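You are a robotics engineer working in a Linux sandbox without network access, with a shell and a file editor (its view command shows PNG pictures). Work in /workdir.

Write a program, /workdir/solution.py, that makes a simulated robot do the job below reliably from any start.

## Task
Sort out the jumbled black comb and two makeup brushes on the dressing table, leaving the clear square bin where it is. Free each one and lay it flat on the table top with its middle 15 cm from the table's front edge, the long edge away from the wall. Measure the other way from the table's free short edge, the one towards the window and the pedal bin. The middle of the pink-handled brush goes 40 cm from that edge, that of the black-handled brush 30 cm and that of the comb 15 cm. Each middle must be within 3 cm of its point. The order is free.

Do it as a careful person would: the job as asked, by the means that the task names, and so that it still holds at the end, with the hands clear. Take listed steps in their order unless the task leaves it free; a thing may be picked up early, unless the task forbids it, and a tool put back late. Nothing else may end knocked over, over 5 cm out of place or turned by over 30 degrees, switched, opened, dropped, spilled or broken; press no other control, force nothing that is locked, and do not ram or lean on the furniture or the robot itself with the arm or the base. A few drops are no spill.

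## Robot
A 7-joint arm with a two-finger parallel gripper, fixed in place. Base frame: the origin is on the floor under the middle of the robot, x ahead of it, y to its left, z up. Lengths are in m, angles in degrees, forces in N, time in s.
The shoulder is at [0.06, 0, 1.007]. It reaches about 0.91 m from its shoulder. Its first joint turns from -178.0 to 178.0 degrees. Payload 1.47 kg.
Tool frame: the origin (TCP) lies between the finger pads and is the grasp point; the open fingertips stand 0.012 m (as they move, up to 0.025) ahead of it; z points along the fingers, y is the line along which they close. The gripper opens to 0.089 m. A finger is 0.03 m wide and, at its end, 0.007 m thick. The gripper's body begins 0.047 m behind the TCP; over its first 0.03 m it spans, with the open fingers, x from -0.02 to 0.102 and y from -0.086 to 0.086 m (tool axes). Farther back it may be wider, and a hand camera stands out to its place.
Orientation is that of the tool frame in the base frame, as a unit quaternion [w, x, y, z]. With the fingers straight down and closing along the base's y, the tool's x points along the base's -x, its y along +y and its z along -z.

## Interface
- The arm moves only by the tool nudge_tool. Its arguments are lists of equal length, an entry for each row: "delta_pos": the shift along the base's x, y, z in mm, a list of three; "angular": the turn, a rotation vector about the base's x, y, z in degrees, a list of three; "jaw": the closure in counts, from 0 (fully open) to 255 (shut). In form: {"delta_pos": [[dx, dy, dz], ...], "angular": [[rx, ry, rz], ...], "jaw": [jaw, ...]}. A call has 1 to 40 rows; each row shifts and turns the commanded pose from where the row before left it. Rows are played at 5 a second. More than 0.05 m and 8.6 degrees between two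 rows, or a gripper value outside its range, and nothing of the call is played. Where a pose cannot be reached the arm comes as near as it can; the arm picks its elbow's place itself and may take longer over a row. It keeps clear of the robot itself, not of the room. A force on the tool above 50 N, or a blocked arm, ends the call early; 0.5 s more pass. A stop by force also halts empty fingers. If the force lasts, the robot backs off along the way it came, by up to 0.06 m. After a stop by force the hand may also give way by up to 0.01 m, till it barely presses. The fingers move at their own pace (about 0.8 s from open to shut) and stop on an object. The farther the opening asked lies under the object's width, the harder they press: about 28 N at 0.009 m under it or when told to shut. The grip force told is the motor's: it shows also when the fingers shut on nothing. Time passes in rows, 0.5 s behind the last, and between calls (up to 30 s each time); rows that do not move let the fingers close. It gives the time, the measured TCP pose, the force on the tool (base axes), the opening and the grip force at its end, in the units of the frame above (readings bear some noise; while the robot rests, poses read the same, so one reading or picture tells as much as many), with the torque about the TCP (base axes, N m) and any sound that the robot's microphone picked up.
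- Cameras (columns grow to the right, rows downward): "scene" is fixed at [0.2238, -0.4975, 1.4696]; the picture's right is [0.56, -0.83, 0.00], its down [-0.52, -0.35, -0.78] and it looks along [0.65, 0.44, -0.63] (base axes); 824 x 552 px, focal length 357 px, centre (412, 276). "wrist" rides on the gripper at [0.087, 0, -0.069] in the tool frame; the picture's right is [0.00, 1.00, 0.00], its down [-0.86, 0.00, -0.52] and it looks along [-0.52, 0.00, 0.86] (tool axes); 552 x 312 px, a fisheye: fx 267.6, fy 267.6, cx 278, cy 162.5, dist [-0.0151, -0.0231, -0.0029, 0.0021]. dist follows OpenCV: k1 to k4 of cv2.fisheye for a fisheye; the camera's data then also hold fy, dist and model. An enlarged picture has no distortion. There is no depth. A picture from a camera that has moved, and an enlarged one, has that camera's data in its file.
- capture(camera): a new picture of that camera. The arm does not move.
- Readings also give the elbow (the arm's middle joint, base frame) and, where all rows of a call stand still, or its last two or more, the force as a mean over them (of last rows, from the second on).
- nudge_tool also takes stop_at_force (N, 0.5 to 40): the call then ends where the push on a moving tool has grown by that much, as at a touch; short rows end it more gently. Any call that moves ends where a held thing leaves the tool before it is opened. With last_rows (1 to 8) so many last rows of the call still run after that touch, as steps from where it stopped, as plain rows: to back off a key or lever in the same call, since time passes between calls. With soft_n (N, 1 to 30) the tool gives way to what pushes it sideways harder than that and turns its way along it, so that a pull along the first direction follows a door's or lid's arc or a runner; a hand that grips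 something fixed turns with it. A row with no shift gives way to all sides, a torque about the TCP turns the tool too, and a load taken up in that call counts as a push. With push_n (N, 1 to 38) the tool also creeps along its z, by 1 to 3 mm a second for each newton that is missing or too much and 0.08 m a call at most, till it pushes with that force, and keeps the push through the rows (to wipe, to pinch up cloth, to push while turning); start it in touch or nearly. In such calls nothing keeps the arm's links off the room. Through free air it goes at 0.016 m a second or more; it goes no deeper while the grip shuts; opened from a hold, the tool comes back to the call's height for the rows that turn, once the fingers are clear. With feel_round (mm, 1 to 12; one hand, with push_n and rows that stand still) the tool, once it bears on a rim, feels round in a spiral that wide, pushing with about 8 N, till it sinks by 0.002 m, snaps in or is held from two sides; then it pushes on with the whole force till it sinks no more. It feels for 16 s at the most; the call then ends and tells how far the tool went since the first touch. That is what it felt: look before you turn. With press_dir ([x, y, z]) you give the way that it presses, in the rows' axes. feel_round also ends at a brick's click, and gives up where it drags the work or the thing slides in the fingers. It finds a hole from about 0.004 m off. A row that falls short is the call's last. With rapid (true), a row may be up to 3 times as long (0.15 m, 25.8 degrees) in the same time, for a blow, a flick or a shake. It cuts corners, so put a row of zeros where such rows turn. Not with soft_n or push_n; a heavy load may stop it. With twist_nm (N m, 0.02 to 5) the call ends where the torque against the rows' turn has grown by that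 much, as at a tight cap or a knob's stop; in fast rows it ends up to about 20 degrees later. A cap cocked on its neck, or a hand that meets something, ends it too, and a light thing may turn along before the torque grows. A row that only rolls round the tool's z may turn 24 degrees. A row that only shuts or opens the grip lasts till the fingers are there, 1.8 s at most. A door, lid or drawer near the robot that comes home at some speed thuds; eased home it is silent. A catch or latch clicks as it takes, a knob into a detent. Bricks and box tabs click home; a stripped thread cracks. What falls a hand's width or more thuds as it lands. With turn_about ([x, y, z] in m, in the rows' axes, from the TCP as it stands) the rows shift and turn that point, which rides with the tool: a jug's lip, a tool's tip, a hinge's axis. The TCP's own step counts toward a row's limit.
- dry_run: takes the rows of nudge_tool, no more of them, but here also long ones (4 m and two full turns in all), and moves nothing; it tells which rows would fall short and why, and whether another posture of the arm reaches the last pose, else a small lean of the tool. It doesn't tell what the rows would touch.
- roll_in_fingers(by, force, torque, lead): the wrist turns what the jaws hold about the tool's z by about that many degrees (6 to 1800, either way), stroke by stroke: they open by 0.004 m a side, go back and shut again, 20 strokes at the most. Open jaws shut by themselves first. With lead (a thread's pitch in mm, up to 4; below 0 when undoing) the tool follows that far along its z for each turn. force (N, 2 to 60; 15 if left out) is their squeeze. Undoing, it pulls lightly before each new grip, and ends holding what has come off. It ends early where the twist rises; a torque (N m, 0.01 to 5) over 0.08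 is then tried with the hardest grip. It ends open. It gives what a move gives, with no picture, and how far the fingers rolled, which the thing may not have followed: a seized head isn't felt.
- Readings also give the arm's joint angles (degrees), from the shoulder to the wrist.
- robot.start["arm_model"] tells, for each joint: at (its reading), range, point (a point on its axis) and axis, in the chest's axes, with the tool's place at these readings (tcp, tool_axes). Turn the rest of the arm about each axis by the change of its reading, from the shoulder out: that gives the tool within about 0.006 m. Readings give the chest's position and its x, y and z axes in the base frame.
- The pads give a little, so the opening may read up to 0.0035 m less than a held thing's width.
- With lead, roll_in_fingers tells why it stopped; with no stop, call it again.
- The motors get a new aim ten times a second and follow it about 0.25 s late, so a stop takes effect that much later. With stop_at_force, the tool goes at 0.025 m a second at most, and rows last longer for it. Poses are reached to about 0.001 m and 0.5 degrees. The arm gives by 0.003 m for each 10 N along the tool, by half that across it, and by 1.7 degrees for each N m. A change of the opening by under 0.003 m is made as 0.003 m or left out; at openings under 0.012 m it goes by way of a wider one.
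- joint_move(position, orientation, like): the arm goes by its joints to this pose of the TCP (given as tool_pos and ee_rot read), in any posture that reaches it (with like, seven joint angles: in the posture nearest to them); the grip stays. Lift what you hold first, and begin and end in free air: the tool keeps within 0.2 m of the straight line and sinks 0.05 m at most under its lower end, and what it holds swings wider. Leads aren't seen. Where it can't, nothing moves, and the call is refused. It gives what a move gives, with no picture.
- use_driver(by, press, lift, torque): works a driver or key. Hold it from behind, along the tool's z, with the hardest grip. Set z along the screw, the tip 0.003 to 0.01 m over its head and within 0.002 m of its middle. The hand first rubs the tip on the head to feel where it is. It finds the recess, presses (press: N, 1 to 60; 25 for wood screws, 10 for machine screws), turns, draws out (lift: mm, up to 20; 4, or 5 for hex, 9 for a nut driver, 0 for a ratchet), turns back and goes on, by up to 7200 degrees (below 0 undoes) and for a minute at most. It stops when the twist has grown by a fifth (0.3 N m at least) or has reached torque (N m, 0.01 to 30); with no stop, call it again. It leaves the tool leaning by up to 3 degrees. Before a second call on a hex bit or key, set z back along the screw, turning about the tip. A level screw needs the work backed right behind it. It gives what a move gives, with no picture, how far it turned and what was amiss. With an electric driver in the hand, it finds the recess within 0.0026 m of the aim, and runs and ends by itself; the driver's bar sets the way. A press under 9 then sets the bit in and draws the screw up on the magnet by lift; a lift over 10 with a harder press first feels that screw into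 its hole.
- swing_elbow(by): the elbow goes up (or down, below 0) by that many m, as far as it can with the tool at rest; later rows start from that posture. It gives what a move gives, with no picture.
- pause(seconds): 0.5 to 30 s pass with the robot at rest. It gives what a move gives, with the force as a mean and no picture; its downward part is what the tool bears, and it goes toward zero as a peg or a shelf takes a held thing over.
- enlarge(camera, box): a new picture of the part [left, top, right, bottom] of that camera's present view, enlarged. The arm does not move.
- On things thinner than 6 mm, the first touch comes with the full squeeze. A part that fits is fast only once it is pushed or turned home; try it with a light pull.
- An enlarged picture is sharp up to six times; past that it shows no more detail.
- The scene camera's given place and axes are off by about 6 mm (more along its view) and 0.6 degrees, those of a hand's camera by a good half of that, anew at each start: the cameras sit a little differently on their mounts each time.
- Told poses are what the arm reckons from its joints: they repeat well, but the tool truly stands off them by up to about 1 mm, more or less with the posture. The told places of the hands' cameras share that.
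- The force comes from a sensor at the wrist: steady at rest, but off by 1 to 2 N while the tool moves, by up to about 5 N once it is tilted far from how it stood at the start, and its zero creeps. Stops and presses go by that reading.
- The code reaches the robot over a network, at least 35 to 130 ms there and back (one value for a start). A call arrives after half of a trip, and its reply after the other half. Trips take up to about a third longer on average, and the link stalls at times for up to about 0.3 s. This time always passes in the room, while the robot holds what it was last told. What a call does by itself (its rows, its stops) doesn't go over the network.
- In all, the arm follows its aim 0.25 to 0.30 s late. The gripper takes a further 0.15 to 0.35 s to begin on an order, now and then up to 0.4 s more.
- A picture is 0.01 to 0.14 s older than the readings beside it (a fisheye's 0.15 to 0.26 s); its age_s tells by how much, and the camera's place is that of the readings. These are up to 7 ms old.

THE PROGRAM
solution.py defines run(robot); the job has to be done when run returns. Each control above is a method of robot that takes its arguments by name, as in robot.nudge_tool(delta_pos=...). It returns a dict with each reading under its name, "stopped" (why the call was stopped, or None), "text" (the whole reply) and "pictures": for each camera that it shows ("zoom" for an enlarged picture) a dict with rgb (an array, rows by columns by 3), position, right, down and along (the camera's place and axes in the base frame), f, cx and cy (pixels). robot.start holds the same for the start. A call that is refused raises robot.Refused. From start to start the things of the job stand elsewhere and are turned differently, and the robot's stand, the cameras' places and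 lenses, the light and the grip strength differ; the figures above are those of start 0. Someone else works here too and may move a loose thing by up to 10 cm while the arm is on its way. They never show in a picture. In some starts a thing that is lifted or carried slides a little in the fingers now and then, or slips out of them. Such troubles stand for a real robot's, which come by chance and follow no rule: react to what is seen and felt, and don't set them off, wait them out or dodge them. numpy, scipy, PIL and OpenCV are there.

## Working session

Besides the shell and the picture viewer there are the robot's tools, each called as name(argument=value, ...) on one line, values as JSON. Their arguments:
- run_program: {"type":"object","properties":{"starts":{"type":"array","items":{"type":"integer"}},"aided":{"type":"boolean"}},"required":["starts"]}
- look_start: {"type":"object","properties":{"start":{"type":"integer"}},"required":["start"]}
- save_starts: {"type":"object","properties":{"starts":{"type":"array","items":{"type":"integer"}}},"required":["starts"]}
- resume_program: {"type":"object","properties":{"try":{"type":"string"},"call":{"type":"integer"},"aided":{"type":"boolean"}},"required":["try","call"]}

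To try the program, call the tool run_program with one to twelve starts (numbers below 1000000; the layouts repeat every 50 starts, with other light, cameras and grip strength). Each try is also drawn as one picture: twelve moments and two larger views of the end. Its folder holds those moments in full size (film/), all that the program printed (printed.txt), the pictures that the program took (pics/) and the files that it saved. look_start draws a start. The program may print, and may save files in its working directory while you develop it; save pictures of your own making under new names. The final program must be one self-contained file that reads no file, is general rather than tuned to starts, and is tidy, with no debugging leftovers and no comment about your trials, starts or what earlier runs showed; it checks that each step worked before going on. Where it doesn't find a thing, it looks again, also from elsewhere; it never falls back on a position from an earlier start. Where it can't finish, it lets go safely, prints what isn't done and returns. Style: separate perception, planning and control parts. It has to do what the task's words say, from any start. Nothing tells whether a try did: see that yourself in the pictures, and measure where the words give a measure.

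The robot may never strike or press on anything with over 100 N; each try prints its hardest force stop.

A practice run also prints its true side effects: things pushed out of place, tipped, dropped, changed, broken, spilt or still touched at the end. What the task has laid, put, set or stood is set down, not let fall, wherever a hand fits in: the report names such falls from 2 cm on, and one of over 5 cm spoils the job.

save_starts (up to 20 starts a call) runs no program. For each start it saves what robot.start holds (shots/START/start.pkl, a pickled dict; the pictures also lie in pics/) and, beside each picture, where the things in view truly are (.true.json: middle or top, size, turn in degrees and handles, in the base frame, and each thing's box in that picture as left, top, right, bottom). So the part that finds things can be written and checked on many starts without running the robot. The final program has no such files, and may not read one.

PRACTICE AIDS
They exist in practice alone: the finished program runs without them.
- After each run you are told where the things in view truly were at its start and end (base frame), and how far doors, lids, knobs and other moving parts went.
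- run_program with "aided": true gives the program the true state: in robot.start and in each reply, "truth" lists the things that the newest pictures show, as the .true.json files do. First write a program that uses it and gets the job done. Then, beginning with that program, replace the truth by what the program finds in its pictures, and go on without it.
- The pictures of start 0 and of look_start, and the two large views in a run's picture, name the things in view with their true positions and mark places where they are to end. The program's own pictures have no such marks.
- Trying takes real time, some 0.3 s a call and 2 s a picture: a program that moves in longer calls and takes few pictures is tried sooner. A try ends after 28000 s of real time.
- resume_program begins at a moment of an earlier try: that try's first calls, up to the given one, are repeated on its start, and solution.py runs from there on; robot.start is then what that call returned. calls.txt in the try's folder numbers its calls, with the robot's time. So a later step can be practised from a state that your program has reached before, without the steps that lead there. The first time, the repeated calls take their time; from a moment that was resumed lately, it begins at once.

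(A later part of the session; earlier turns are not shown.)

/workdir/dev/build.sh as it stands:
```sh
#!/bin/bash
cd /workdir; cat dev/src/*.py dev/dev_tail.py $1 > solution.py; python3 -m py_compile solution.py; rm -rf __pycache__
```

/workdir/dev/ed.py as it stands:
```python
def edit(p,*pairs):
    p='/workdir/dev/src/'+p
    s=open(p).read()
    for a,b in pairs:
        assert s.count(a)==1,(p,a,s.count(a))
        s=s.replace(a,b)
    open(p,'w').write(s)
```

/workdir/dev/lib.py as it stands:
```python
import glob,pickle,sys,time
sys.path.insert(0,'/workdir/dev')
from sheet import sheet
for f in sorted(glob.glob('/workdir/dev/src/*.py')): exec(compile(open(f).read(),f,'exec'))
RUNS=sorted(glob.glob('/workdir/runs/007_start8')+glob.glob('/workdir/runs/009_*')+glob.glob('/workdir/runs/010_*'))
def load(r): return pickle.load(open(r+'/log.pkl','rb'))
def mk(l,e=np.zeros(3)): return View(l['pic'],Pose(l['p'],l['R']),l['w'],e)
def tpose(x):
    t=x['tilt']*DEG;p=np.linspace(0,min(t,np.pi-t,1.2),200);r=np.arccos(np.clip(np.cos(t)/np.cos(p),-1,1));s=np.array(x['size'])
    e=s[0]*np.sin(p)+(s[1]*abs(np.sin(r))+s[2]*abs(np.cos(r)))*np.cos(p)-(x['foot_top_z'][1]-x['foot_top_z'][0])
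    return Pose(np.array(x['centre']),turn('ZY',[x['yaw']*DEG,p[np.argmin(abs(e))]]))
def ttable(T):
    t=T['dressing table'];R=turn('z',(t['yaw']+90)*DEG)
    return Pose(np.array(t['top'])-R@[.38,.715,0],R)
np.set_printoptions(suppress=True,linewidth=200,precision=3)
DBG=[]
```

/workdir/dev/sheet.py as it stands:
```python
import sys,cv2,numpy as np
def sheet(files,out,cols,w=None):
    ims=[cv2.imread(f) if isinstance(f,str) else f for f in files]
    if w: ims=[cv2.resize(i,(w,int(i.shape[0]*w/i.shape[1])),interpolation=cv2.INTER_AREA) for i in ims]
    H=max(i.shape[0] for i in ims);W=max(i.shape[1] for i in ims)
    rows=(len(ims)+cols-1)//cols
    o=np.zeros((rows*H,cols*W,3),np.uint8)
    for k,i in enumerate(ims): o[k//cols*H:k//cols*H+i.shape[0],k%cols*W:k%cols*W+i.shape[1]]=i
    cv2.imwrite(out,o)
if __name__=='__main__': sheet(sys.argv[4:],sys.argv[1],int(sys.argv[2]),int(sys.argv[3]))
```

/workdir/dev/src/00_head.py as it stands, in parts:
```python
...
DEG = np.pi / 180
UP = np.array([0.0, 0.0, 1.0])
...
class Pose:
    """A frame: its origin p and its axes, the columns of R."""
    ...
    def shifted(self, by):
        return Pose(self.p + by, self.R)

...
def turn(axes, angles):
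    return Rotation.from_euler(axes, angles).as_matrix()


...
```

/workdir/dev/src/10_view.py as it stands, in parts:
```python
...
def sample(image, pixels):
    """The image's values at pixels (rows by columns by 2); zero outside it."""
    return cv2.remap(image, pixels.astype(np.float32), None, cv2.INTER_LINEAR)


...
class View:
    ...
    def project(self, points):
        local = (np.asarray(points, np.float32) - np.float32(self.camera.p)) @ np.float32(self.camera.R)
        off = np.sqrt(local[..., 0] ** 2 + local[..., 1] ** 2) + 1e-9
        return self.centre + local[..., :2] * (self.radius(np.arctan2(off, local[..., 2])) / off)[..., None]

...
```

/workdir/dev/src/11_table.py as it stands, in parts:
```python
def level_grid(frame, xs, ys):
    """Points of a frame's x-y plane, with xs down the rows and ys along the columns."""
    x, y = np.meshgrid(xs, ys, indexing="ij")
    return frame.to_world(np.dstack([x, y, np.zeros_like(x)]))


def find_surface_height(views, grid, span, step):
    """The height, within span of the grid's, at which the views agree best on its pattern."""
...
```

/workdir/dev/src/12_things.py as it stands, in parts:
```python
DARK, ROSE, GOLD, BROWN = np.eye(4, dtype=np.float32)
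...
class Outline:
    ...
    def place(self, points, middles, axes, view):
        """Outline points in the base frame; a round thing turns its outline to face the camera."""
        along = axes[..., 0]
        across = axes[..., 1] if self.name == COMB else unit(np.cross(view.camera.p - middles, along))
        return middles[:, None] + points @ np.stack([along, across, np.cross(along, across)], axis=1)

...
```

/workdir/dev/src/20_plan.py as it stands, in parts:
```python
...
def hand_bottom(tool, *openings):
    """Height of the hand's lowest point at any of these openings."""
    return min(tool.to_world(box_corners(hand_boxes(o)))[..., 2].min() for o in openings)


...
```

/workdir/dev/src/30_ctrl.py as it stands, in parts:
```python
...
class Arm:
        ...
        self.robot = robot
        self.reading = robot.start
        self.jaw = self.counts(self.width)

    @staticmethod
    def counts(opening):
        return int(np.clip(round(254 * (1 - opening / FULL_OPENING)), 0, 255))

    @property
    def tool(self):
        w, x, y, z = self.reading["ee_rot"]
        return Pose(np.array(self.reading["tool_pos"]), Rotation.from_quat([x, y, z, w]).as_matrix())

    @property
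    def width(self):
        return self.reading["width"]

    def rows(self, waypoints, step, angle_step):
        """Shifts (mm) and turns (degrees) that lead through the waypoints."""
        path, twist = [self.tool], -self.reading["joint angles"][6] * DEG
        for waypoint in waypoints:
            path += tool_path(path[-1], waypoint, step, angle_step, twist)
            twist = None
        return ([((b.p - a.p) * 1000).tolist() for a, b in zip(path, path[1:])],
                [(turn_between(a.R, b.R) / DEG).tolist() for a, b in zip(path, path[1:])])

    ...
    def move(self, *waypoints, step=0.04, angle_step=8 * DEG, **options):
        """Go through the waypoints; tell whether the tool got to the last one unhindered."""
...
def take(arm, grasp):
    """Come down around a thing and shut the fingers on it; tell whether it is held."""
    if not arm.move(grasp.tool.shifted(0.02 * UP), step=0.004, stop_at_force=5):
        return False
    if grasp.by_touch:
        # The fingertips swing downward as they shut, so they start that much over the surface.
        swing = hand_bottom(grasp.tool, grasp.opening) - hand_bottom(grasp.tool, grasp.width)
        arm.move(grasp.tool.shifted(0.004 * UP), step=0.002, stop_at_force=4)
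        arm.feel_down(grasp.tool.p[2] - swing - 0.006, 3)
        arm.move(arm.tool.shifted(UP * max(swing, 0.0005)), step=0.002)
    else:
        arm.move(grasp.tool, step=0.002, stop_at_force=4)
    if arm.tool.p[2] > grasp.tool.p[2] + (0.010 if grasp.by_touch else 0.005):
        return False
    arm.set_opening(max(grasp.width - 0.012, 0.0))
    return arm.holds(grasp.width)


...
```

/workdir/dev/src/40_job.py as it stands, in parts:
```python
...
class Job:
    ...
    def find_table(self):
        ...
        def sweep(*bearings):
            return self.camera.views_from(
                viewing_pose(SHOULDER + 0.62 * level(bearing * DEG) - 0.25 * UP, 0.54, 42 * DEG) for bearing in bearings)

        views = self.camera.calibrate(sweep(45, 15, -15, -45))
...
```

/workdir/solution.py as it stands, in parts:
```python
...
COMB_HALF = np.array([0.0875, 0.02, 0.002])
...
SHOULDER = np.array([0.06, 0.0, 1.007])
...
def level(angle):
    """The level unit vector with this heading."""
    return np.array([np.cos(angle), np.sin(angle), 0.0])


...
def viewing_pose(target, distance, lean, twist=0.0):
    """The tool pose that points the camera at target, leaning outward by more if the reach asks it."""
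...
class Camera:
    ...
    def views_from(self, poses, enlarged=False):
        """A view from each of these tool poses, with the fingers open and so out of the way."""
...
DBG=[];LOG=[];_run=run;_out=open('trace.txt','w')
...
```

```bash
cd /workdir/dev && cat > /tmp/e3.py <<'EOF'
import sys; sys.path.insert(0,'/workdir/dev')
from ed import edit
edit('30_ctrl.py',
('''    if grasp.by_touch:
        # The fingertips swing downward as they shut, so they start that much over the surface.
        swing = hand_bottom(grasp.tool, grasp.opening) - hand_bottom(grasp.tool, grasp.width)
        arm.move(''','''    # The fingertips swing downward as they shut, so they start that much over the surface.
    swing = hand_bottom(grasp.tool, grasp.opening) - hand_bottom(grasp.tool, grasp.width)
    if grasp.by_touch:
        arm.move('''),
('''        arm.move(grasp.tool, step=0.002, stop_at_force=4)
    if arm.tool.p[2] > grasp.tool.p[2] + (0.010 if grasp.by_touch else 0.005):
''','''        unloaded = arm.upward_force
        arm.move(grasp.tool, step=0.002, stop_at_force=4)
        if arm.upward_force > unloaded + 1.0:  # a fingertip that bears on the bin would drag it along
            arm.move(arm.tool.shifted(UP * max(swing, 0.002)), step=0.002)
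    if arm.tool.p[2] > grasp.tool.p[2] + (0.010 if grasp.by_touch else 0.006):
'''),
('''    def rows(self, waypoints''','''    @property
    def upward_force(self):
        return self.reading["force"][2]

    def rows(self, waypoints'''))
EOF
python3 /tmp/e3.py; ./build.sh
```

```text
(no output)
```

run_program(starts=[101,113,115,116,118,119,120,121,123,124,125,129])

```text
start 101: the program ran to its end; ended at 212 s after 124 calls; force stops 0; side effects: none; picture: runs/018_start101/film.png
truly, at the start (base frame, m): comb middle [0.567, 0.624, 0.816], turned 35.0 degrees; dressing table top [0.502, 0.771, 0.76], turned -45.0 degrees; makeup brush middle [0.554, 0.629, 0.792], turned -89.0 degrees; makeup brush middle [0.56, 0.631, 0.779], turned 0.0 degrees; square bin middle [0.56, 0.631, 0.787], turned -45.0 degrees
truly, at the end (base frame, m): comb middle [0.746, 0.202, 0.762], turned 45.0 degrees; dressing table top [0.502, 0.771, 0.76], turned -45.0 degrees; makeup brush middle [0.571, 0.38, 0.776], turned -135.0 degrees; makeup brush middle [0.64, 0.306, 0.776], turned 46.0 degrees; beauty fridge door middle [0.94, 0.517, 0.902], turned to 0.0 degrees (shut 0.0, open 115.0); square bin middle [0.56, 0.632, 0.787], turned -45.0 degrees
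truly, parts that move: kitchen scale tare button slides from 0 (shut) to 2 (open) mm: -0 at the start, -0 to -0 on the way, -0 at the end; beauty fridge door turns from 0 (shut) to 115 (open) degrees: 0 at the start, 0 to 0 on the way, 0 at the end; upper table drawer slides from 0 (shut) to 460 (open) mm: 0 at the start, 0 to 0 on the way, 0 at the end
The comb and both brushes lie at their places.

start 113: the program ran to its end; ended at 202 s after 122 calls; force stops 0; side effects: none; picture: runs/018_start113/film.png
truly, at the start (base frame, m): comb middle [0.363, 0.457, 0.816], turned 35.0 degrees; dressing table top [0.467, 0.665, 0.76], turned -45.0 degrees; makeup brush middle [0.351, 0.462, 0.792], turned -89.0 degrees; makeup brush middle [0.356, 0.464, 0.779], turned 0.0 degrees; square bin middle [0.356, 0.464, 0.787], turned -45.0 degrees
truly, at the end (base frame, m): comb middle [0.707, 0.096, 0.762], turned 45.0 degrees; dressing table top [0.467, 0.665, 0.76], turned -45.0 degrees; makeup brush middle [0.534, 0.278, 0.775], turned -134.0 degrees; makeup brush middle [0.605, 0.201, 0.775], turned 47.0 degrees; beauty fridge door middle [0.905, 0.411, 0.902], turned to 0.0 degrees (shut 0.0, open 115.0)
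truly, parts that move: beauty fridge door turns from 0 (shut) to 115 (open) degrees: 0 at the start, 0 to 0 on the way, 0 at the end
The comb and both brushes lie at their places.

start 115: the program ran to its end; ended at 210 s after 122 calls; force stops 0; side effects: none; picture: runs/018_start115/film.png
truly, at the start (base frame, m): comb middle [0.428, 0.485, 0.816], turned 35.0 degrees; makeup brush middle [0.416, 0.49, 0.792], turned -89.0 degrees; makeup brush middle [0.421, 0.492, 0.779], turned 0.0 degrees; square bin middle [0.421, 0.492, 0.787], turned -45.0 degrees
truly, at the end (base frame, m): comb middle [0.743, 0.206, 0.762], turned 45.0 degrees; dressing table top [0.502, 0.771, 0.76], turned -45.0 degrees; makeup brush middle [0.564, 0.384, 0.775], turned -133.0 degrees; makeup brush middle [0.634, 0.311, 0.776], turned 46.0 degrees; beauty fridge door middle [0.94, 0.517, 0.902], turned to 0.0 degrees (shut 0.0, open 115.0); square bin middle [0.421, 0.492, 0.787], turned -45.0 degrees
truly, parts that move: kitchen scale tare button slides from 0 (shut) to 2 (open) mm: -0 at the start, -0 to -0 on the way, -0 at the end; beauty fridge door turns from 0 (shut) to 115 (open) degrees: 0 at the start, 0 to 0 on the way, 0 at the end
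The comb and both brushes lie at their places.

start 116: the program ran to its end; ended at 203 s after 122 calls; force stops 0; side effects: none; picture: runs/018_start116/film.png
truly, at the start (base frame, m): comb middle [0.416, 0.544, 0.816], turned 35.0 degrees; dressing table top [0.431, 0.771, 0.76], turned -45.0 degrees; makeup brush middle [0.404, 0.549, 0.792], turned -89.0 degrees; makeup brush middle [0.409, 0.551, 0.779], turned 0.0 degrees; square bin middle [0.409, 0.551, 0.787], turned -45.0 degrees
truly, at the end (base frame, m): comb middle [0.674, 0.206, 0.762], turned 45.0 degrees; dressing table top [0.431, 0.771, 0.76], turned -45.0 degrees; makeup brush middle [0.497, 0.385, 0.775], turned -133.0 degrees; makeup brush middle [0.567, 0.31, 0.776], turned 46.0 degrees; beauty fridge door middle [0.869, 0.517, 0.902], turned to 0.0 degrees (shut 0.0, open 115.0); square bin middle [0.409, 0.554, 0.787], turned -45.0 degrees; beauty fridge switch middle [0.947, 0.518, 1.041], slid to 0.012 (shut 0.0, open 0.012)
truly, parts that move: kitchen scale tare button slides from 0 (shut) to 2 (open) mm: -0 at the start, -0 to -0 on the way, -0 at the end; upper table drawer slides from 0 (shut) to 460 (open) mm: 0 at the start, 0 to 0 on the way, 0 at the end; beauty fridge door turns from 0 (shut) to 115 (open) degrees: 0 at the start, 0 to 0 on the way, 0 at the end; beauty fridge switch slides from 0 (shut) to 12 (open) mm: 12 at the start, 12 to 12 on the way, 12 at the end
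The comb and both brushes lie at their places.

start 118: the program ran to its end; ended at 218 s after 122 calls; force stops 0; side effects: none; picture: runs/018_start118/film.png
truly, at the start (base frame, m): comb middle [0.205, 0.615, 0.816], turned 35.0 degrees; dressing table top [0.396, 0.736, 0.76], turned -45.0 degrees; makeup brush middle [0.192, 0.62, 0.792], turned -89.0 degrees; makeup brush middle [0.198, 0.622, 0.779], turned 0.0 degrees; square bin middle [0.198, 0.622, 0.787], turned -45.0 degrees
truly, at the end (base frame, m): comb middle [0.638, 0.171, 0.762], turned 45.0 degrees; dressing table top [0.396, 0.736, 0.76], turned -45.0 degrees; makeup brush middle [0.462, 0.35, 0.775], turned -132.0 degrees; makeup brush middle [0.532, 0.276, 0.776], turned 46.0 degrees; beauty fridge door middle [0.834, 0.482, 0.902], turned to 0.0 degrees (shut 0.0, open 115.0)
truly, parts that move: kitchen scale tare button slides from 0 (shut) to 2 (open) mm: -0 at the start, -0 to -0 on the way, -0 at the end; beauty fridge door turns from 0 (shut) to 115 (open) degrees: 0 at the start, 0 to 0 on the way, 0 at the end
The comb and both brushes lie at their places.

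start 119: the program ran to its end; ended at 206 s after 122 calls; force stops 0; side effects: none; picture: runs/018_start119/film.png
truly, at the start (base frame, m): comb middle [0.505, 0.491, 0.816], turned 35.0 degrees; dressing table top [0.502, 0.7, 0.76], turned -45.0 degrees; makeup brush middle [0.492, 0.496, 0.792], turned -89.0 degrees; makeup brush middle [0.498, 0.498, 0.779], turned 0.0 degrees; square bin middle [0.498, 0.498, 0.787], turned -45.0 degrees; lip balm stick cap middle [0.353, 0.792, 0.816], turned -25.0 degrees; lip balm stick cap middle [0.304, 0.813, 0.816], turned -45.0 degrees; lip balm stick middle [0.353, 0.792, 0.792], turned -25.0 degrees; lip balm stick middle [0.304, 0.813, 0.792], turned -45.0 degrees
truly, at the end (base frame, m): comb middle [0.743, 0.134, 0.762], turned 45.0 degrees; dressing table top [0.502, 0.7, 0.76], turned -45.0 degrees; makeup brush middle [0.567, 0.313, 0.775], turned -133.0 degrees; makeup brush middle [0.638, 0.241, 0.776], turned 46.0 degrees; beauty fridge door middle [0.94, 0.446, 0.902], turned to 0.0 degrees (shut 0.0, open 115.0); square bin middle [0.498, 0.498, 0.787], turned -45.0 degrees
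truly, parts that move: kitchen scale tare button slides from 0 (shut) to 2 (open) mm: -0 at the start, -0 to -0 on the way, -0 at the end; beauty fridge door turns from 0 (shut) to 115 (open) degrees: 0 at the start, 0 to 0 on the way, 0 at the end
The comb and both brushes lie at their places.

start 120: the program ran to its end; ended at 207 s after 122 calls; force stops 0; side effects: none; picture: runs/018_start120/film.png
truly, at the start (base frame, m): comb middle [0.865, 0.04, 0.816], turned -10.0 degrees; dressing table top [0.9, 0.19, 0.76], turned -90.0 degrees; makeup brush middle [0.86, 0.052, 0.792], turned -134.0 degrees; makeup brush middle [0.865, 0.05, 0.779], turned -45.0 degrees
truly, at the end (base frame, m): comb middle [0.671, -0.382, 0.762], turned 0.0 degrees; dressing table top [0.9, 0.19, 0.76], turned -90.0 degrees; makeup brush middle [0.672, -0.129, 0.775], turned -179.0 degrees; makeup brush middle [0.669, -0.23, 0.776], turned 0.0 degrees; beauty fridge door middle [1.03, -0.299, 0.902], turned to 0.0 degrees (shut 0.0, open 115.0); square bin middle [0.865, 0.05, 0.787], turned -90.0 degrees
truly, parts that move: kitchen scale tare button slides from 0 (shut) to 2 (open) mm: -0 at the start, -0 to -0 on the way, -0 at the end; beauty fridge door turns from 0 (shut) to 115 (open) degrees: 0 at the start, 0 to 0 on the way, 0 at the end; upper table drawer slides from 0 (shut) to 460 (open) mm: 0 at the start, 0 to 0 on the way, 0 at the end
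The comb and both brushes lie at their places.

start 121: the program ran to its end; ended at 244 s after 148 calls; force stops 0; side effects: none; picture: runs/018_start121/film.png
truly, at the start (base frame, m): comb middle [0.561, 0.618, 0.816], turned 35.0 degrees; dressing table top [0.502, 0.771, 0.76], turned -45.0 degrees; makeup brush middle [0.549, 0.623, 0.792], turned -89.0 degrees; makeup brush middle [0.554, 0.625, 0.779], turned 0.0 degrees
truly, at the end (base frame, m): comb middle [0.744, 0.203, 0.762], turned 45.0 degrees; dressing table top [0.502, 0.771, 0.76], turned -45.0 degrees; makeup brush middle [0.564, 0.38, 0.775], turned -133.0 degrees; makeup brush middle [0.636, 0.309, 0.776], turned 45.0 degrees; beauty fridge door middle [0.94, 0.517, 0.902], turned to 0.0 degrees (shut 0.0, open 115.0); square bin middle [0.555, 0.632, 0.787], turned -45.0 degrees
truly, parts that move: kitchen scale tare button slides from 0 (shut) to 2 (open) mm: -0 at the start, -0 to -0 on the way, -0 at the end; beauty fridge door turns from 0 (shut) to 115 (open) degrees: 0 at the start, 0 to 0 on the way, 0 at the end; upper table drawer slides from 0 (shut) to 460 (open) mm: 0 at the start, 0 to 0 on the way, 0 at the end
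The comb slipped out of the fingers; looking for it.
The comb and both brushes lie at their places.

start 123: the program ran to its end; ended at 205 s after 124 calls; force stops 0; side effects: none; picture: runs/018_start123/film.png
truly, at the start (base frame, m): comb middle [0.498, 0.626, 0.816], turned 35.0 degrees; dressing table top [0.431, 0.771, 0.76], turned -45.0 degrees; makeup brush middle [0.486, 0.631, 0.792], turned -89.0 degrees; makeup brush middle [0.491, 0.633, 0.779], turned 0.0 degrees
truly, at the end (base frame, m): comb middle [0.672, 0.205, 0.762], turned 45.0 degrees; dressing table top [0.431, 0.771, 0.76], turned -45.0 degrees; makeup brush middle [0.497, 0.384, 0.775], turned -134.0 degrees; makeup brush middle [0.566, 0.315, 0.776], turned 44.0 degrees; beauty fridge door middle [0.869, 0.517, 0.902], turned to 0.0 degrees (shut 0.0, open 115.0); beauty fridge switch middle [0.947, 0.518, 1.041], slid to 0.012 (shut 0.0, open 0.012); square bin middle [0.491, 0.634, 0.787], turned -45.0 degrees
truly, parts that move: kitchen scale tare button slides from 0 (shut) to 2 (open) mm: -0 at the start, -0 to -0 on the way, -0 at the end; beauty fridge door turns from 0 (shut) to 115 (open) degrees: 0 at the start, 0 to 0 on the way, 0 at the end; upper table drawer slides from 0 (shut) to 460 (open) mm: 0 at the start, 0 to 0 on the way, 0 at the end; beauty fridge switch slides from 0 (shut) to 12 (open) mm: 12 at the start, 12 to 12 on the way, 12 at the end
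The comb and both brushes lie at their places.

start 124: the program ran to its end; ended at 204 s after 122 calls; force stops 0; side effects: none; picture: runs/018_start124/film.png
truly, at the start (base frame, m): comb middle [0.452, 0.509, 0.816], turned 35.0 degrees; dressing table top [0.466, 0.736, 0.76], turned -45.0 degrees; makeup brush middle [0.439, 0.513, 0.792], turned -89.0 degrees; makeup brush middle [0.445, 0.516, 0.779], turned 0.0 degrees
truly, at the end (base frame, m): comb middle [0.71, 0.17, 0.762], turned 45.0 degrees; dressing table top [0.466, 0.736, 0.76], turned -45.0 degrees; makeup brush middle [0.533, 0.35, 0.775], turned -133.0 degrees; makeup brush middle [0.603, 0.276, 0.776], turned 45.0 degrees; beauty fridge door middle [0.904, 0.482, 0.902], turned to 0.0 degrees (shut 0.0, open 115.0); square bin middle [0.444, 0.516, 0.787], turned -45.0 degrees
truly, parts that move: kitchen scale tare button slides from 0 (shut) to 2 (open) mm: -0 at the start, -0 to -0 on the way, -0 at the end; beauty fridge door turns from 0 (shut) to 115 (open) degrees: 0 at the start, 0 to 0 on the way, 0 at the end
The comb and both brushes lie at their places.

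start 125: the program ran to its end; ended at 209 s after 124 calls; force stops 0; side effects: none; picture: runs/018_start125/film.png
truly, at the start (base frame, m): comb middle [0.525, 0.582, 0.816], turned 35.0 degrees; dressing table top [0.502, 0.771, 0.76], turned -45.0 degrees; makeup brush middle [0.513, 0.587, 0.792], turned -89.0 degrees; makeup brush middle [0.518, 0.589, 0.779], turned 0.0 degrees
truly, at the end (base frame, m): comb middle [0.745, 0.203, 0.762], turned 45.0 degrees; dressing table top [0.502, 0.771, 0.76], turned -45.0 degrees; makeup brush middle [0.566, 0.384, 0.775], turned -134.0 degrees; makeup brush middle [0.636, 0.312, 0.776], turned 46.0 degrees; beauty fridge door middle [0.94, 0.517, 0.902], turned to 0.0 degrees (shut 0.0, open 115.0); square bin middle [0.518, 0.591, 0.787], turned -45.0 degrees
truly, parts that move: kitchen scale tare button slides from 0 (shut) to 2 (open) mm: -0 at the start, -0 to -0 on the way, -0 at the end; beauty fridge door turns from 0 (shut) to 115 (open) degrees: 0 at the start, 0 to 0 on the way, 0 at the end; upper table drawer slides from 0 (shut) to 460 (open) mm: 0 at the start, 0 to 0 on the way, 0 at the end
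The comb and both brushes lie at their places.

start 129: the program ran to its end; ended at 212 s after 122 calls; force stops 0; side effects: none; picture: runs/018_start129/film.png
truly, at the start (base frame, m): comb middle [0.543, 0.601, 0.816], turned 35.0 degrees; dressing table top [0.466, 0.736, 0.76], turned -45.0 degrees; makeup brush middle [0.531, 0.605, 0.792], turned -89.0 degrees; makeup brush middle [0.537, 0.608, 0.779], turned 0.0 degrees
truly, at the end (base frame, m): comb middle [0.707, 0.17, 0.762], turned 44.0 degrees; dressing table top [0.466, 0.736, 0.76], turned -45.0 degrees; makeup brush middle [0.528, 0.35, 0.775], turned -134.0 degrees; makeup brush middle [0.597, 0.279, 0.776], turned 45.0 degrees; beauty fridge door middle [0.904, 0.482, 0.902], turned to 0.0 degrees (shut 0.0, open 115.0); square bin middle [0.536, 0.608, 0.787], turned -45.0 degrees
truly, parts that move: kitchen scale tare button slides from 0 (shut) to 2 (open) mm: -0 at the start, -0 to -0 on the way, -0 at the end; beauty fridge door turns from 0 (shut) to 115 (open) degrees: 0 at the start, 0 to 0 on the way, 0 at the end; cleanser bottle pump slides from 0 (shut) to 12 (open) mm: -0 at the start, -0 to -0 on the way, -0 at the end
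The comb and both brushes lie at their places.
```

```bash
cd /workdir && cat > dev/t13.py <<'EOF'
exec(open('dev/lib.py').read())
ims=[]
for r,T in (('018_start101',(.502,.771)),('018_start113',(.467,.665)),('018_start124',(.466,.736))):
    L=load('runs/'+r);R=turn('z',45*DEG);tb=Pose(np.array([*T,.76])-R@[.38,.715,0],R)
    row=[]
    for l in L[4:6]:
        v=mk(l,l['e']);g=level_grid(tb,np.arange(-.04,.14,.0005),np.arange(-.04,.14,.0005))
        im=np.ascontiguousarray(sample(np.asarray(l['pic']['rgb']),v.project(g)))
        im[80,::6]=(255,0,0);im[::6,80]=(255,0,0);row.append(im)
    ims.append(np.vstack(row))
cv2.imwrite('dev/corner_check.png',np.hstack(ims)[...,::-1])
EOF
python3 dev/t13.py; grep -h TABLE runs/018_start1{01,13,24}/trace.txt
```

```text
TABLE [0.746 -0.010 0.7572 y45 p0 r0] mount [-0.001, 0.002, 0.002]
TABLE [0.708 -0.115 0.7570 y45 p0 r0] mount [-0.003, -0.003, 0.002]
TABLE [0.711 -0.041 0.7575 y45 p0 r0] mount [-0.002, -0.0, 0.007]
```

View /workdir/dev/corner_check.png

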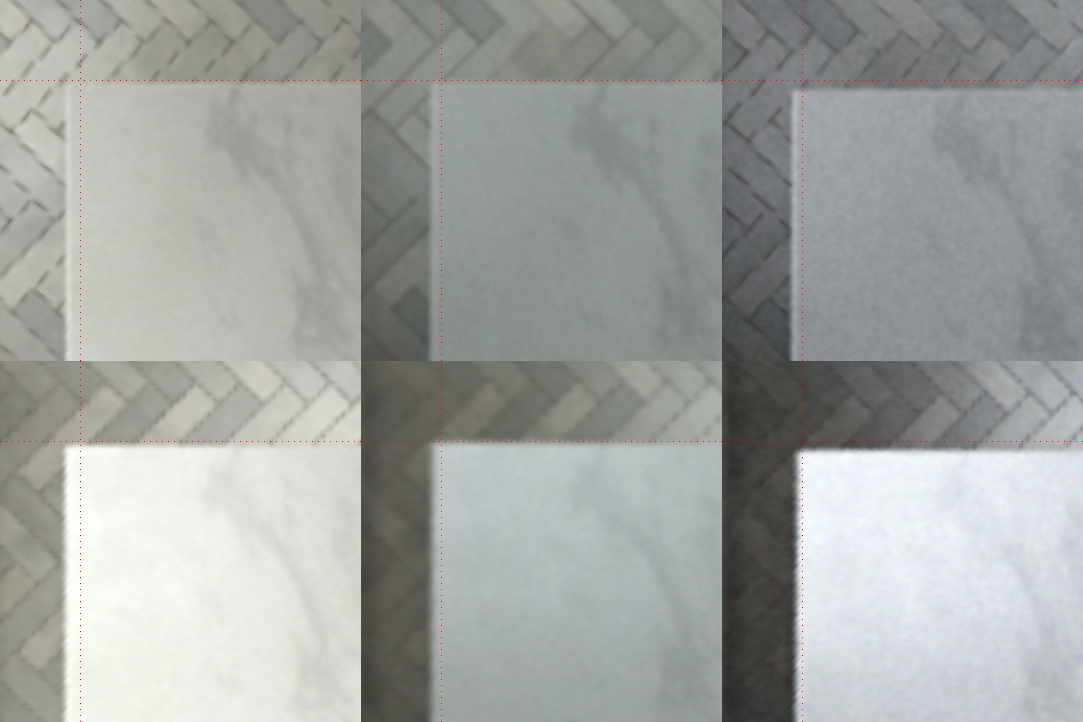

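```bash
cd /workdir && cat > dev/final.sh <<'EOF'
#!/bin/bash
cd /workdir; cat dev/src/*.py | grep -v '^\s*DBG\.' > solution.py; python3 -m py_compile solution.py; rm -rf __pycache__
EOF
chmod +x dev/final.sh; dev/final.sh; wc solution.py; grep -n 'DBG\|open(\|pickle\|truth' solution.py; awk 'length>120{print FILENAME":"FNR": "length": "$0}' solution.py
python3 - <<'EOF'
import ast,re,collections
s=open('/workdir/solution.py').read();t=ast.parse(s)
names=collections.Counter(re.findall(r'[A-Za-z_]\w*',s))
for n in ast.walk(t):
    if isinstance(n,(ast.FunctionDef,ast.ClassDef)) and names[n.name]<2: print('unused def',n.name)
    if isinstance(n,ast.FunctionDef):
        st={x.id for x in ast.walk(n) if isinstance(x,ast.Name) and isinstance(x.ctx,ast.Store)}|{a.arg for a in n.args.args}
        ld={x.id for x in ast.walk(n) if isinstance(x,ast.Name) and isinstance(x.ctx,ast.Load)}
        if st-ld-{'_','self'}: print(n.name,st-ld-{'_','self'})
for n in t.body:
    if isinstance(n,ast.Assign):
        for x in ast.walk(n):
            if isinstance(x,ast.Name) and isinstance(x.ctx,ast.Store) and names[x.id]<2: print('unused const',x.id)
EOF
grep -n '#' solution.py | grep -v '# ===='
```

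```text
 1267  7076 61315 solution.py
solution.py:302: 121:     height = find_surface_height(views, level_grid(Pose(SHOULDER - 0.25 * UP, np.eye(3)), span[200:], span), 0.16, 0.004)
solution.py:376: 122:             ends = [((side * COMB_HALF[0], y, 0), side, DARK) for side in (-1, 1) for y in (-0.012, -0.007, 0.007, 0.012)]
solution.py:425: 121:         return np.mean([sample(view.edges * mask, view.project(self.place(border, rows[:, :3], axes, view))).mean(axis=1)
solution.py:1115: 121:                 viewing_pose(SHOULDER + 0.62 * level(bearing * DEG) - 0.25 * UP, 0.54, 42 * DEG) for bearing in bearings)
solution.py:1135: 123:             return np.all([x > -0.03, x < 0.6, y > 0.0, np.linalg.norm(points - SHOULDER, axis=1) < 1.0] + untried, axis=0)
unused def __matmul__
15:# Shapes and geometry
22:# Distance of each middle from the table's front edge and from its free short edge.
26:# A thing's frame lies in its middle, with x along it (to a brush's head) and z upward.
30:                          (0.043, 0.011), (0.077, 0.025), (0.0865, 0.010)])  # (x, radius)
32:BRUSH_HEAD_RADIUS = 0.0155  # of the bristles' firm core
33:BRUSH_REST_HEIGHT, BRUSH_REST_PITCH = 0.011, -3.5 * DEG  # lying on its head and its handle's end
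136:# Perception
545:# Planning
553:    tool: Pose      # the tool's pose at the grasp
554:    width: float    # the thing's width between the pads
555:    opening: float  # the opening with which the fingers come down
556:    by_touch: bool  # whether the fingertips have to feel for the surface under the thing
564:    held: Pose      # the thing's pose in the tool frame
565:    release: Pose   # the tool's pose when the thing is let go
566:    lying: Pose     # the thing's pose afterwards
572:    tool: Pose         # the tool's pose with the shut fingertips on the thing
573:    shift: np.ndarray  # the level way along which they draw it
804:        if name != COMB:  # a round thing may be laid with any side up, so with the pads upright
887:# Control
1010:    # The fingertips swing downward as they shut, so they start that much over the surface.
1019:        if arm.upward_force > unloaded + 1.0:  # a fingertip that bears on the bin would drag it along
1041:    if arm.holds(width) and arm.tool.p[2] > z + 0.005:  # it hangs askew: a little more push brings it level
1048:# The job
1051:CLOSE_ENOUGH = 0.018  # a thing farther from its goal is laid again
1052:FAIR_COST = 16.0      # a costlier transfer is only a last resort
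1053:PATIENCE = 3          # attempts on a thing before something else is tried
1055:NEAR, MIDDLING, FAR = 0.28, 0.33, 0.42  # distances from which the camera inspects a place
1064:        self.corner = None     # the table's frame as measured at its free front corner
1066:        self.looked_at = None  # the middle of the last close look, while nothing was touched since
1067:        self.doubted = {}      # poses that the look before the grasp did not bear out
1068:        self.fallen = set()    # things that slipped out, and so have yet to be set down
1148:                else:  # a doubtful place may lie among tall things, so the hand stays well above it
```

```bash
cd /workdir && cat > /tmp/e4.py <<'EOF'
import sys; sys.path.insert(0,'/workdir/dev')
from ed import edit
edit('11_table.py',
('''    height = find_surface_height(views, level_grid(Pose(SHOULDER - 0.25 * UP, np.eye(3)), span[200:], span), 0.16, 0.004)
''','''    ahead = level_grid(Pose(SHOULDER - 0.25 * UP, np.eye(3)), span[len(span) // 2:], span)
    height = find_surface_height(views, ahead, 0.16, 0.004)
'''))
edit('12_things.py',
('''            ends = [((side * COMB_HALF[0], y, 0), side, DARK) for side in (-1, 1) for y in (-0.012, -0.007, 0.007, 0.012)]
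''','''            ends = [((side * COMB_HALF[0], y, 0), side, DARK)
                    for side in (-1, 1) for y in (-0.012, -0.007, 0.007, 0.012)]
'''),
('''        return np.mean([sample(view.edges * mask, view.project(self.place(border, rows[:, :3], axes, view))).mean(axis=1)
                        for view, mask in zip(views, masks)], axis=0)
''','''        return np.mean([sample(view.edges * mask, view.project(self.place(border, rows[:, :3], axes, view)))
                        for view, mask in zip(views, masks)], axis=(0, 2))
'''))
edit('40_job.py',
('''            return self.camera.views_from(
                viewing_pose(SHOULDER + 0.62 * level(bearing * DEG) - 0.25 * UP, 0.54, 42 * DEG) for bearing in bearings)
''','''            targets = [SHOULDER + 0.62 * level(bearing * DEG) - 0.25 * UP for bearing in bearings]
            return self.camera.views_from(viewing_pose(target, 0.54, 42 * DEG) for target in targets)
'''),
('''            return np.all([x > -0.03, x < 0.6, y > 0.0, np.linalg.norm(points - SHOULDER, axis=1) < 1.0] + untried, axis=0)
''','''            in_reach = np.linalg.norm(points - SHOULDER, axis=1) < 1.0
            return np.all([x > -0.03, x < 0.6, y > 0.0, in_reach] + untried, axis=0)
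'''))
EOF
python3 /tmp/e4.py; dev/final.sh; awk 'length>120' solution.py; md5sum solution.py; tail -15 solution.py
```

```text
73f44fb3f72ed4ba9daf76b278b635ea  solution.py
        if arrived and shows_at(self.camera.view(), name, transfer.lying):
            world.things[name] = transfer.lying
        else:
            self.inspect(place)


def run(robot):
    job = Job(robot)
    try:
        job.run()
    except robot.Refused as refusal:
        print(f"The robot refused a call: {refusal}")
        job.let_go()
    undone = job.undone()
    print("Not done: " + "; ".join(undone) + "." if undone else "The comb and both brushes lie at their places.")
```

run_program(starts=[100,122,126,127,128,217,221,208,5013,7004])

```text
start 100: the program ran to its end; ended at 200 s after 124 calls; force stops 0; side effects: none; picture: runs/019_start100/film.png
truly, at the start (base frame, m): comb middle [0.471, 0.598, 0.816], turned 35.0 degrees; dressing table top [0.466, 0.806, 0.76], turned -45.0 degrees; makeup brush middle [0.458, 0.603, 0.792], turned -89.0 degrees; makeup brush middle [0.464, 0.605, 0.779], turned 0.0 degrees; square bin middle [0.464, 0.605, 0.787], turned -45.0 degrees
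truly, at the end (base frame, m): comb middle [0.707, 0.242, 0.762], turned 45.0 degrees; dressing table top [0.466, 0.806, 0.76], turned -45.0 degrees; makeup brush middle [0.53, 0.419, 0.775], turned -133.0 degrees; makeup brush middle [0.6, 0.347, 0.776], turned 45.0 degrees; beauty fridge door middle [0.904, 0.553, 0.902], turned to 0.0 degrees (shut 0.0, open 115.0); square bin middle [0.464, 0.605, 0.787], turned -45.0 degrees; beauty fridge switch middle [0.983, 0.553, 1.041], slid to 0.012 (shut 0.0, open 0.012)
truly, parts that move: kitchen scale tare button slides from 0 (shut) to 2 (open) mm: -0 at the start, -0 to -0 on the way, -0 at the end; beauty fridge door turns from 0 (shut) to 115 (open) degrees: 0 at the start, 0 to 0 on the way, 0 at the end; upper table drawer slides from 0 (shut) to 460 (open) mm: 0 at the start, 0 to 0 on the way, 0 at the end; beauty fridge switch slides from 0 (shut) to 12 (open) mm: 12 at the start, 12 to 12 on the way, 12 at the end
The comb and both brushes lie at their places.

start 122: the program ran to its end; ended at 206 s after 122 calls; force stops 0; side effects: none; picture: runs/019_start122/film.png
truly, at the start (base frame, m): comb middle [0.248, 0.572, 0.816], turned 35.0 degrees; dressing table top [0.431, 0.7, 0.76], turned -45.0 degrees; makeup brush middle [0.235, 0.577, 0.792], turned -89.0 degrees; makeup brush middle [0.241, 0.579, 0.779], turned 0.0 degrees; square bin middle [0.241, 0.579, 0.787], turned -45.0 degrees
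truly, at the end (base frame, m): comb middle [0.67, 0.139, 0.762], turned 45.0 degrees; dressing table top [0.431, 0.7, 0.76], turned -45.0 degrees; makeup brush middle [0.495, 0.315, 0.775], turned -133.0 degrees; makeup brush middle [0.565, 0.242, 0.776], turned 45.0 degrees; beauty fridge door middle [0.869, 0.446, 0.902], turned to 0.0 degrees (shut 0.0, open 115.0)
truly, parts that move: beauty fridge door turns from 0 (shut) to 115 (open) degrees: 0 at the start, 0 to 0 on the way, 0 at the end
The comb and both brushes lie at their places.

start 126: the program ran to its end; ended at 205 s after 123 calls; force stops 0; side effects: none; picture: runs/019_start126/film.png
truly, at the start (base frame, m): comb middle [0.308, 0.583, 0.816], turned 35.0 degrees; dressing table top [0.467, 0.735, 0.76], turned -45.0 degrees; makeup brush middle [0.295, 0.588, 0.792], turned -89.0 degrees; makeup brush middle [0.301, 0.59, 0.779], turned 0.0 degrees; square bin middle [0.301, 0.59, 0.787], turned -45.0 degrees
truly, at the end (base frame, m): comb middle [0.709, 0.169, 0.762], turned 45.0 degrees; dressing table top [0.467, 0.735, 0.76], turned -45.0 degrees; makeup brush middle [0.532, 0.348, 0.775], turned -133.0 degrees; makeup brush middle [0.605, 0.276, 0.776], turned 45.0 degrees; beauty fridge door middle [0.905, 0.481, 0.902], turned to 0.0 degrees (shut 0.0, open 115.0)
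truly, parts that move: upper table drawer slides from 0 (shut) to 460 (open) mm: 0 at the start, 0 to 0 on the way, 0 at the end; beauty fridge door turns from 0 (shut) to 115 (open) degrees: 0 at the start, 0 to 0 on the way, 0 at the end
The comb and both brushes lie at their places.

start 127: the program ran to its end; ended at 215 s after 125 calls; force stops 0; side effects: none; picture: runs/019_start127/film.png
truly, at the start (base frame, m): comb middle [0.498, 0.555, 0.816], turned 35.0 degrees; dressing table top [0.466, 0.736, 0.76], turned -45.0 degrees; makeup brush middle [0.486, 0.56, 0.792], turned -89.0 degrees; makeup brush middle [0.491, 0.562, 0.779], turned 0.0 degrees
truly, at the end (base frame, m): comb middle [0.708, 0.168, 0.762], turned 45.0 degrees; dressing table top [0.466, 0.736, 0.76], turned -45.0 degrees; makeup brush middle [0.532, 0.347, 0.775], turned -133.0 degrees; makeup brush middle [0.603, 0.275, 0.776], turned 45.0 degrees; beauty fridge door middle [0.904, 0.482, 0.902], turned to 0.0 degrees (shut 0.0, open 115.0); square bin middle [0.491, 0.562, 0.787], turned -45.0 degrees
truly, parts that move: kitchen scale tare button slides from 0 (shut) to 2 (open) mm: -0 at the start, -0 to -0 on the way, -0 at the end; beauty fridge door turns from 0 (shut) to 115 (open) degrees: 0 at the start, 0 to 0 on the way, 0 at the end; upper table drawer slides from 0 (shut) to 460 (open) mm: 0 at the start, 0 to 0 on the way, 0 at the end
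The comb and both brushes lie at their places.

start 128: the program ran to its end; ended at 202 s after 122 calls; force stops 0; side effects: none; picture: runs/019_start128/film.png
truly, at the start (base frame, m): comb middle [0.457, 0.514, 0.816], turned 35.0 degrees; dressing table top [0.466, 0.736, 0.76], turned -45.0 degrees; makeup brush middle [0.445, 0.519, 0.792], turned -89.0 degrees; makeup brush middle [0.45, 0.521, 0.779], turned 0.0 degrees; square bin middle [0.45, 0.521, 0.787], turned -45.0 degrees
truly, at the end (base frame, m): comb middle [0.709, 0.17, 0.762], turned 45.0 degrees; dressing table top [0.466, 0.736, 0.76], turned -45.0 degrees; makeup brush middle [0.532, 0.349, 0.775], turned -133.0 degrees; makeup brush middle [0.608, 0.281, 0.776], turned 45.0 degrees; beauty fridge door middle [0.904, 0.482, 0.902], turned to 0.0 degrees (shut 0.0, open 115.0); square bin middle [0.45, 0.521, 0.787], turned -45.0 degrees; beauty fridge switch middle [0.983, 0.483, 1.041], slid to 0.012 (shut 0.0, open 0.012)
truly, parts that move: kitchen scale tare button slides from 0 (shut) to 2 (open) mm: -0 at the start, -0 to -0 on the way, -0 at the end; upper table drawer slides from 0 (shut) to 460 (open) mm: 0 at the start, 0 to 0 on the way, 0 at the end; beauty fridge door turns from 0 (shut) to 115 (open) degrees: 0 at the start, 0 to 0 on the way, 0 at the end; beauty fridge switch slides from 0 (shut) to 12 (open) mm: 12 at the start, 12 to 12 on the way, 12 at the end
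The comb and both brushes lie at their places.

start 217: the program ran to its end; ended at 245 s after 146 calls; force stops 0; side effects: none; picture: runs/019_start217/film.png
truly, at the start (base frame, m): comb middle [0.849, 0.04, 0.816], turned -10.0 degrees; dressing table top [0.9, 0.19, 0.76], turned -90.0 degrees; makeup brush middle [0.844, 0.052, 0.792], turned -134.0 degrees; makeup brush middle [0.849, 0.05, 0.779], turned -45.0 degrees
truly, at the end (base frame, m): comb middle [0.669, -0.386, 0.762], turned 0.0 degrees; dressing table top [0.9, 0.19, 0.76], turned -90.0 degrees; makeup brush middle [0.672, -0.132, 0.775], turned -179.0 degrees; makeup brush middle [0.67, -0.233, 0.776], turned 1.0 degrees; beauty fridge door middle [1.03, -0.299, 0.902], turned to 0.0 degrees (shut 0.0, open 115.0); beauty fridge switch middle [1.086, -0.354, 1.041], slid to 0.012 (shut 0.0, open 0.012); square bin middle [0.849, 0.05, 0.787], turned -90.0 degrees
truly, parts that move: kitchen scale tare button slides from 0 (shut) to 2 (open) mm: -0 at the start, -0 to -0 on the way, -0 at the end; beauty fridge door turns from 0 (shut) to 115 (open) degrees: 0 at the start, 0 to 0 on the way, 0 at the end; upper table drawer slides from 0 (shut) to 460 (open) mm: 0 at the start, 0 to 0 on the way, 0 at the end; cleanser bottle pump slides from 0 (shut) to 12 (open) mm: -0 at the start, -0 to -0 on the way, -0 at the end; beauty fridge switch slides from 0 (shut) to 12 (open) mm: 12 at the start, 12 to 12 on the way, 12 at the end
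The black-handled brush slipped out of the fingers; looking for it.
The comb and both brushes lie at their places.

start 221: the program ran to its end; ended at 202 s after 124 calls; force stops 0; side effects: none; picture: runs/019_start221/film.png
truly, at the start (base frame, m): comb middle [0.561, 0.618, 0.816], turned 35.0 degrees; dressing table top [0.502, 0.771, 0.76], turned -45.0 degrees; makeup brush middle [0.549, 0.623, 0.792], turned -89.0 degrees; makeup brush middle [0.554, 0.625, 0.779], turned 0.0 degrees
truly, at the end (base frame, m): comb middle [0.743, 0.204, 0.762], turned 45.0 degrees; dressing table top [0.502, 0.771, 0.76], turned -45.0 degrees; makeup brush middle [0.566, 0.386, 0.775], turned -133.0 degrees; makeup brush middle [0.636, 0.313, 0.776], turned 45.0 degrees; beauty fridge door middle [0.94, 0.517, 0.902], turned to 0.0 degrees (shut 0.0, open 115.0); square bin middle [0.554, 0.626, 0.787], turned -45.0 degrees
truly, parts that move: kitchen scale tare button slides from 0 (shut) to 2 (open) mm: -0 at the start, -0 to -0 on the way, -0 at the end; beauty fridge door turns from 0 (shut) to 115 (open) degrees: 0 at the start, 0 to 0 on the way, 0 at the end; upper table drawer slides from 0 (shut) to 460 (open) mm: 0 at the start, 0 to 0 on the way, 0 at the end
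The comb and both brushes lie at their places.

start 208: the program ran to its end; ended at 205 s after 124 calls; force stops 0; side effects: none; picture: runs/019_start208/film.png
truly, at the start (base frame, m): comb middle [0.868, 0.04, 0.816], turned -10.0 degrees; dressing table top [0.9, 0.19, 0.76], turned -90.0 degrees; makeup brush middle [0.863, 0.052, 0.792], turned -134.0 degrees; makeup brush middle [0.868, 0.05, 0.779], turned -45.0 degrees
truly, at the end (base frame, m): comb middle [0.668, -0.382, 0.762], turned 0.0 degrees; dressing table top [0.9, 0.19, 0.76], turned -90.0 degrees; makeup brush middle [0.673, -0.13, 0.775], turned -180.0 degrees; makeup brush middle [0.669, -0.235, 0.776], turned 1.0 degrees; beauty fridge door middle [1.03, -0.299, 0.902], turned to 0.0 degrees (shut 0.0, open 115.0); beauty fridge switch middle [1.086, -0.354, 1.041], slid to 0.012 (shut 0.0, open 0.012); square bin middle [0.869, 0.05, 0.787], turned -90.0 degrees
truly, parts that move: kitchen scale tare button slides from 0 (shut) to 2 (open) mm: -0 at the start, -0 to -0 on the way, -0 at the end; beauty fridge door turns from 0 (shut) to 115 (open) degrees: 0 at the start, 0 to 0 on the way, 0 at the end; upper table drawer slides from 0 (shut) to 460 (open) mm: 0 at the start, 0 to 0 on the way, 0 at the end; beauty fridge switch slides from 0 (shut) to 12 (open) mm: 12 at the start, 12 to 12 on the way, 12 at the end
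The comb and both brushes lie at their places.

start 5013: the program ran to its end; ended at 218 s after 123 calls; force stops 0; side effects: none; picture: runs/019_start5013/film.png
truly, at the start (base frame, m): comb middle [0.363, 0.457, 0.816], turned 35.0 degrees; dressing table top [0.466, 0.665, 0.76], turned -45.0 degrees; makeup brush middle [0.351, 0.462, 0.792], turned -89.0 degrees; makeup brush middle [0.356, 0.464, 0.779], turned 0.0 degrees
truly, at the end (base frame, m): comb middle [0.705, 0.1, 0.762], turned 45.0 degrees; dressing table top [0.466, 0.665, 0.76], turned -45.0 degrees; makeup brush middle [0.529, 0.279, 0.775], turned -133.0 degrees; makeup brush middle [0.6, 0.206, 0.776], turned 45.0 degrees; beauty fridge door middle [0.904, 0.411, 0.902], turned to 0.0 degrees (shut 0.0, open 115.0); beauty fridge switch middle [0.983, 0.412, 1.041], slid to 0.012 (shut 0.0, open 0.012); square bin middle [0.356, 0.464, 0.787], turned -45.0 degrees
truly, parts that move: kitchen scale tare button slides from 0 (shut) to 2 (open) mm: -0 at the start, -0 to -0 on the way, -0 at the end; beauty fridge door turns from 0 (shut) to 115 (open) degrees: 0 at the start, 0 to 0 on the way, 0 at the end; beauty fridge switch slides from 0 (shut) to 12 (open) mm: 12 at the start, 12 to 12 on the way, 12 at the end
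The comb and both brushes lie at their places.

start 7004: the program ran to its end; ended at 210 s after 124 calls; force stops 0; side effects: none; picture: runs/019_start7004/film.png
truly, at the start (base frame, m): comb middle [0.515, 0.643, 0.816], turned 35.0 degrees; dressing table top [0.431, 0.771, 0.76], turned -45.0 degrees; makeup brush middle [0.503, 0.648, 0.792], turned -89.0 degrees; makeup brush middle [0.508, 0.65, 0.779], turned 0.0 degrees
truly, at the end (base frame, m): comb middle [0.67, 0.207, 0.762], turned 46.0 degrees; dressing table top [0.431, 0.771, 0.76], turned -45.0 degrees; makeup brush middle [0.496, 0.386, 0.775], turned -134.0 degrees; makeup brush middle [0.565, 0.314, 0.776], turned 45.0 degrees; beauty fridge door middle [0.869, 0.517, 0.902], turned to 0.0 degrees (shut 0.0, open 115.0); square bin middle [0.508, 0.65, 0.787], turned -45.0 degrees
truly, parts that move: kitchen scale tare button slides from 0 (shut) to 2 (open) mm: -0 at the start, -0 to -0 on the way, -0 at the end; beauty fridge door turns from 0 (shut) to 115 (open) degrees: 0 at the start, 0 to 0 on the way, 0 at the end; cleanser bottle pump slides from 0 (shut) to 12 (open) mm: -0 at the start, -0 to -0 on the way, -0 at the end; upper table drawer slides from 0 (shut) to 460 (open) mm: 0 at the start, 0 to 0 on the way, 0 at the end
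The comb and both brushes lie at their places.
```

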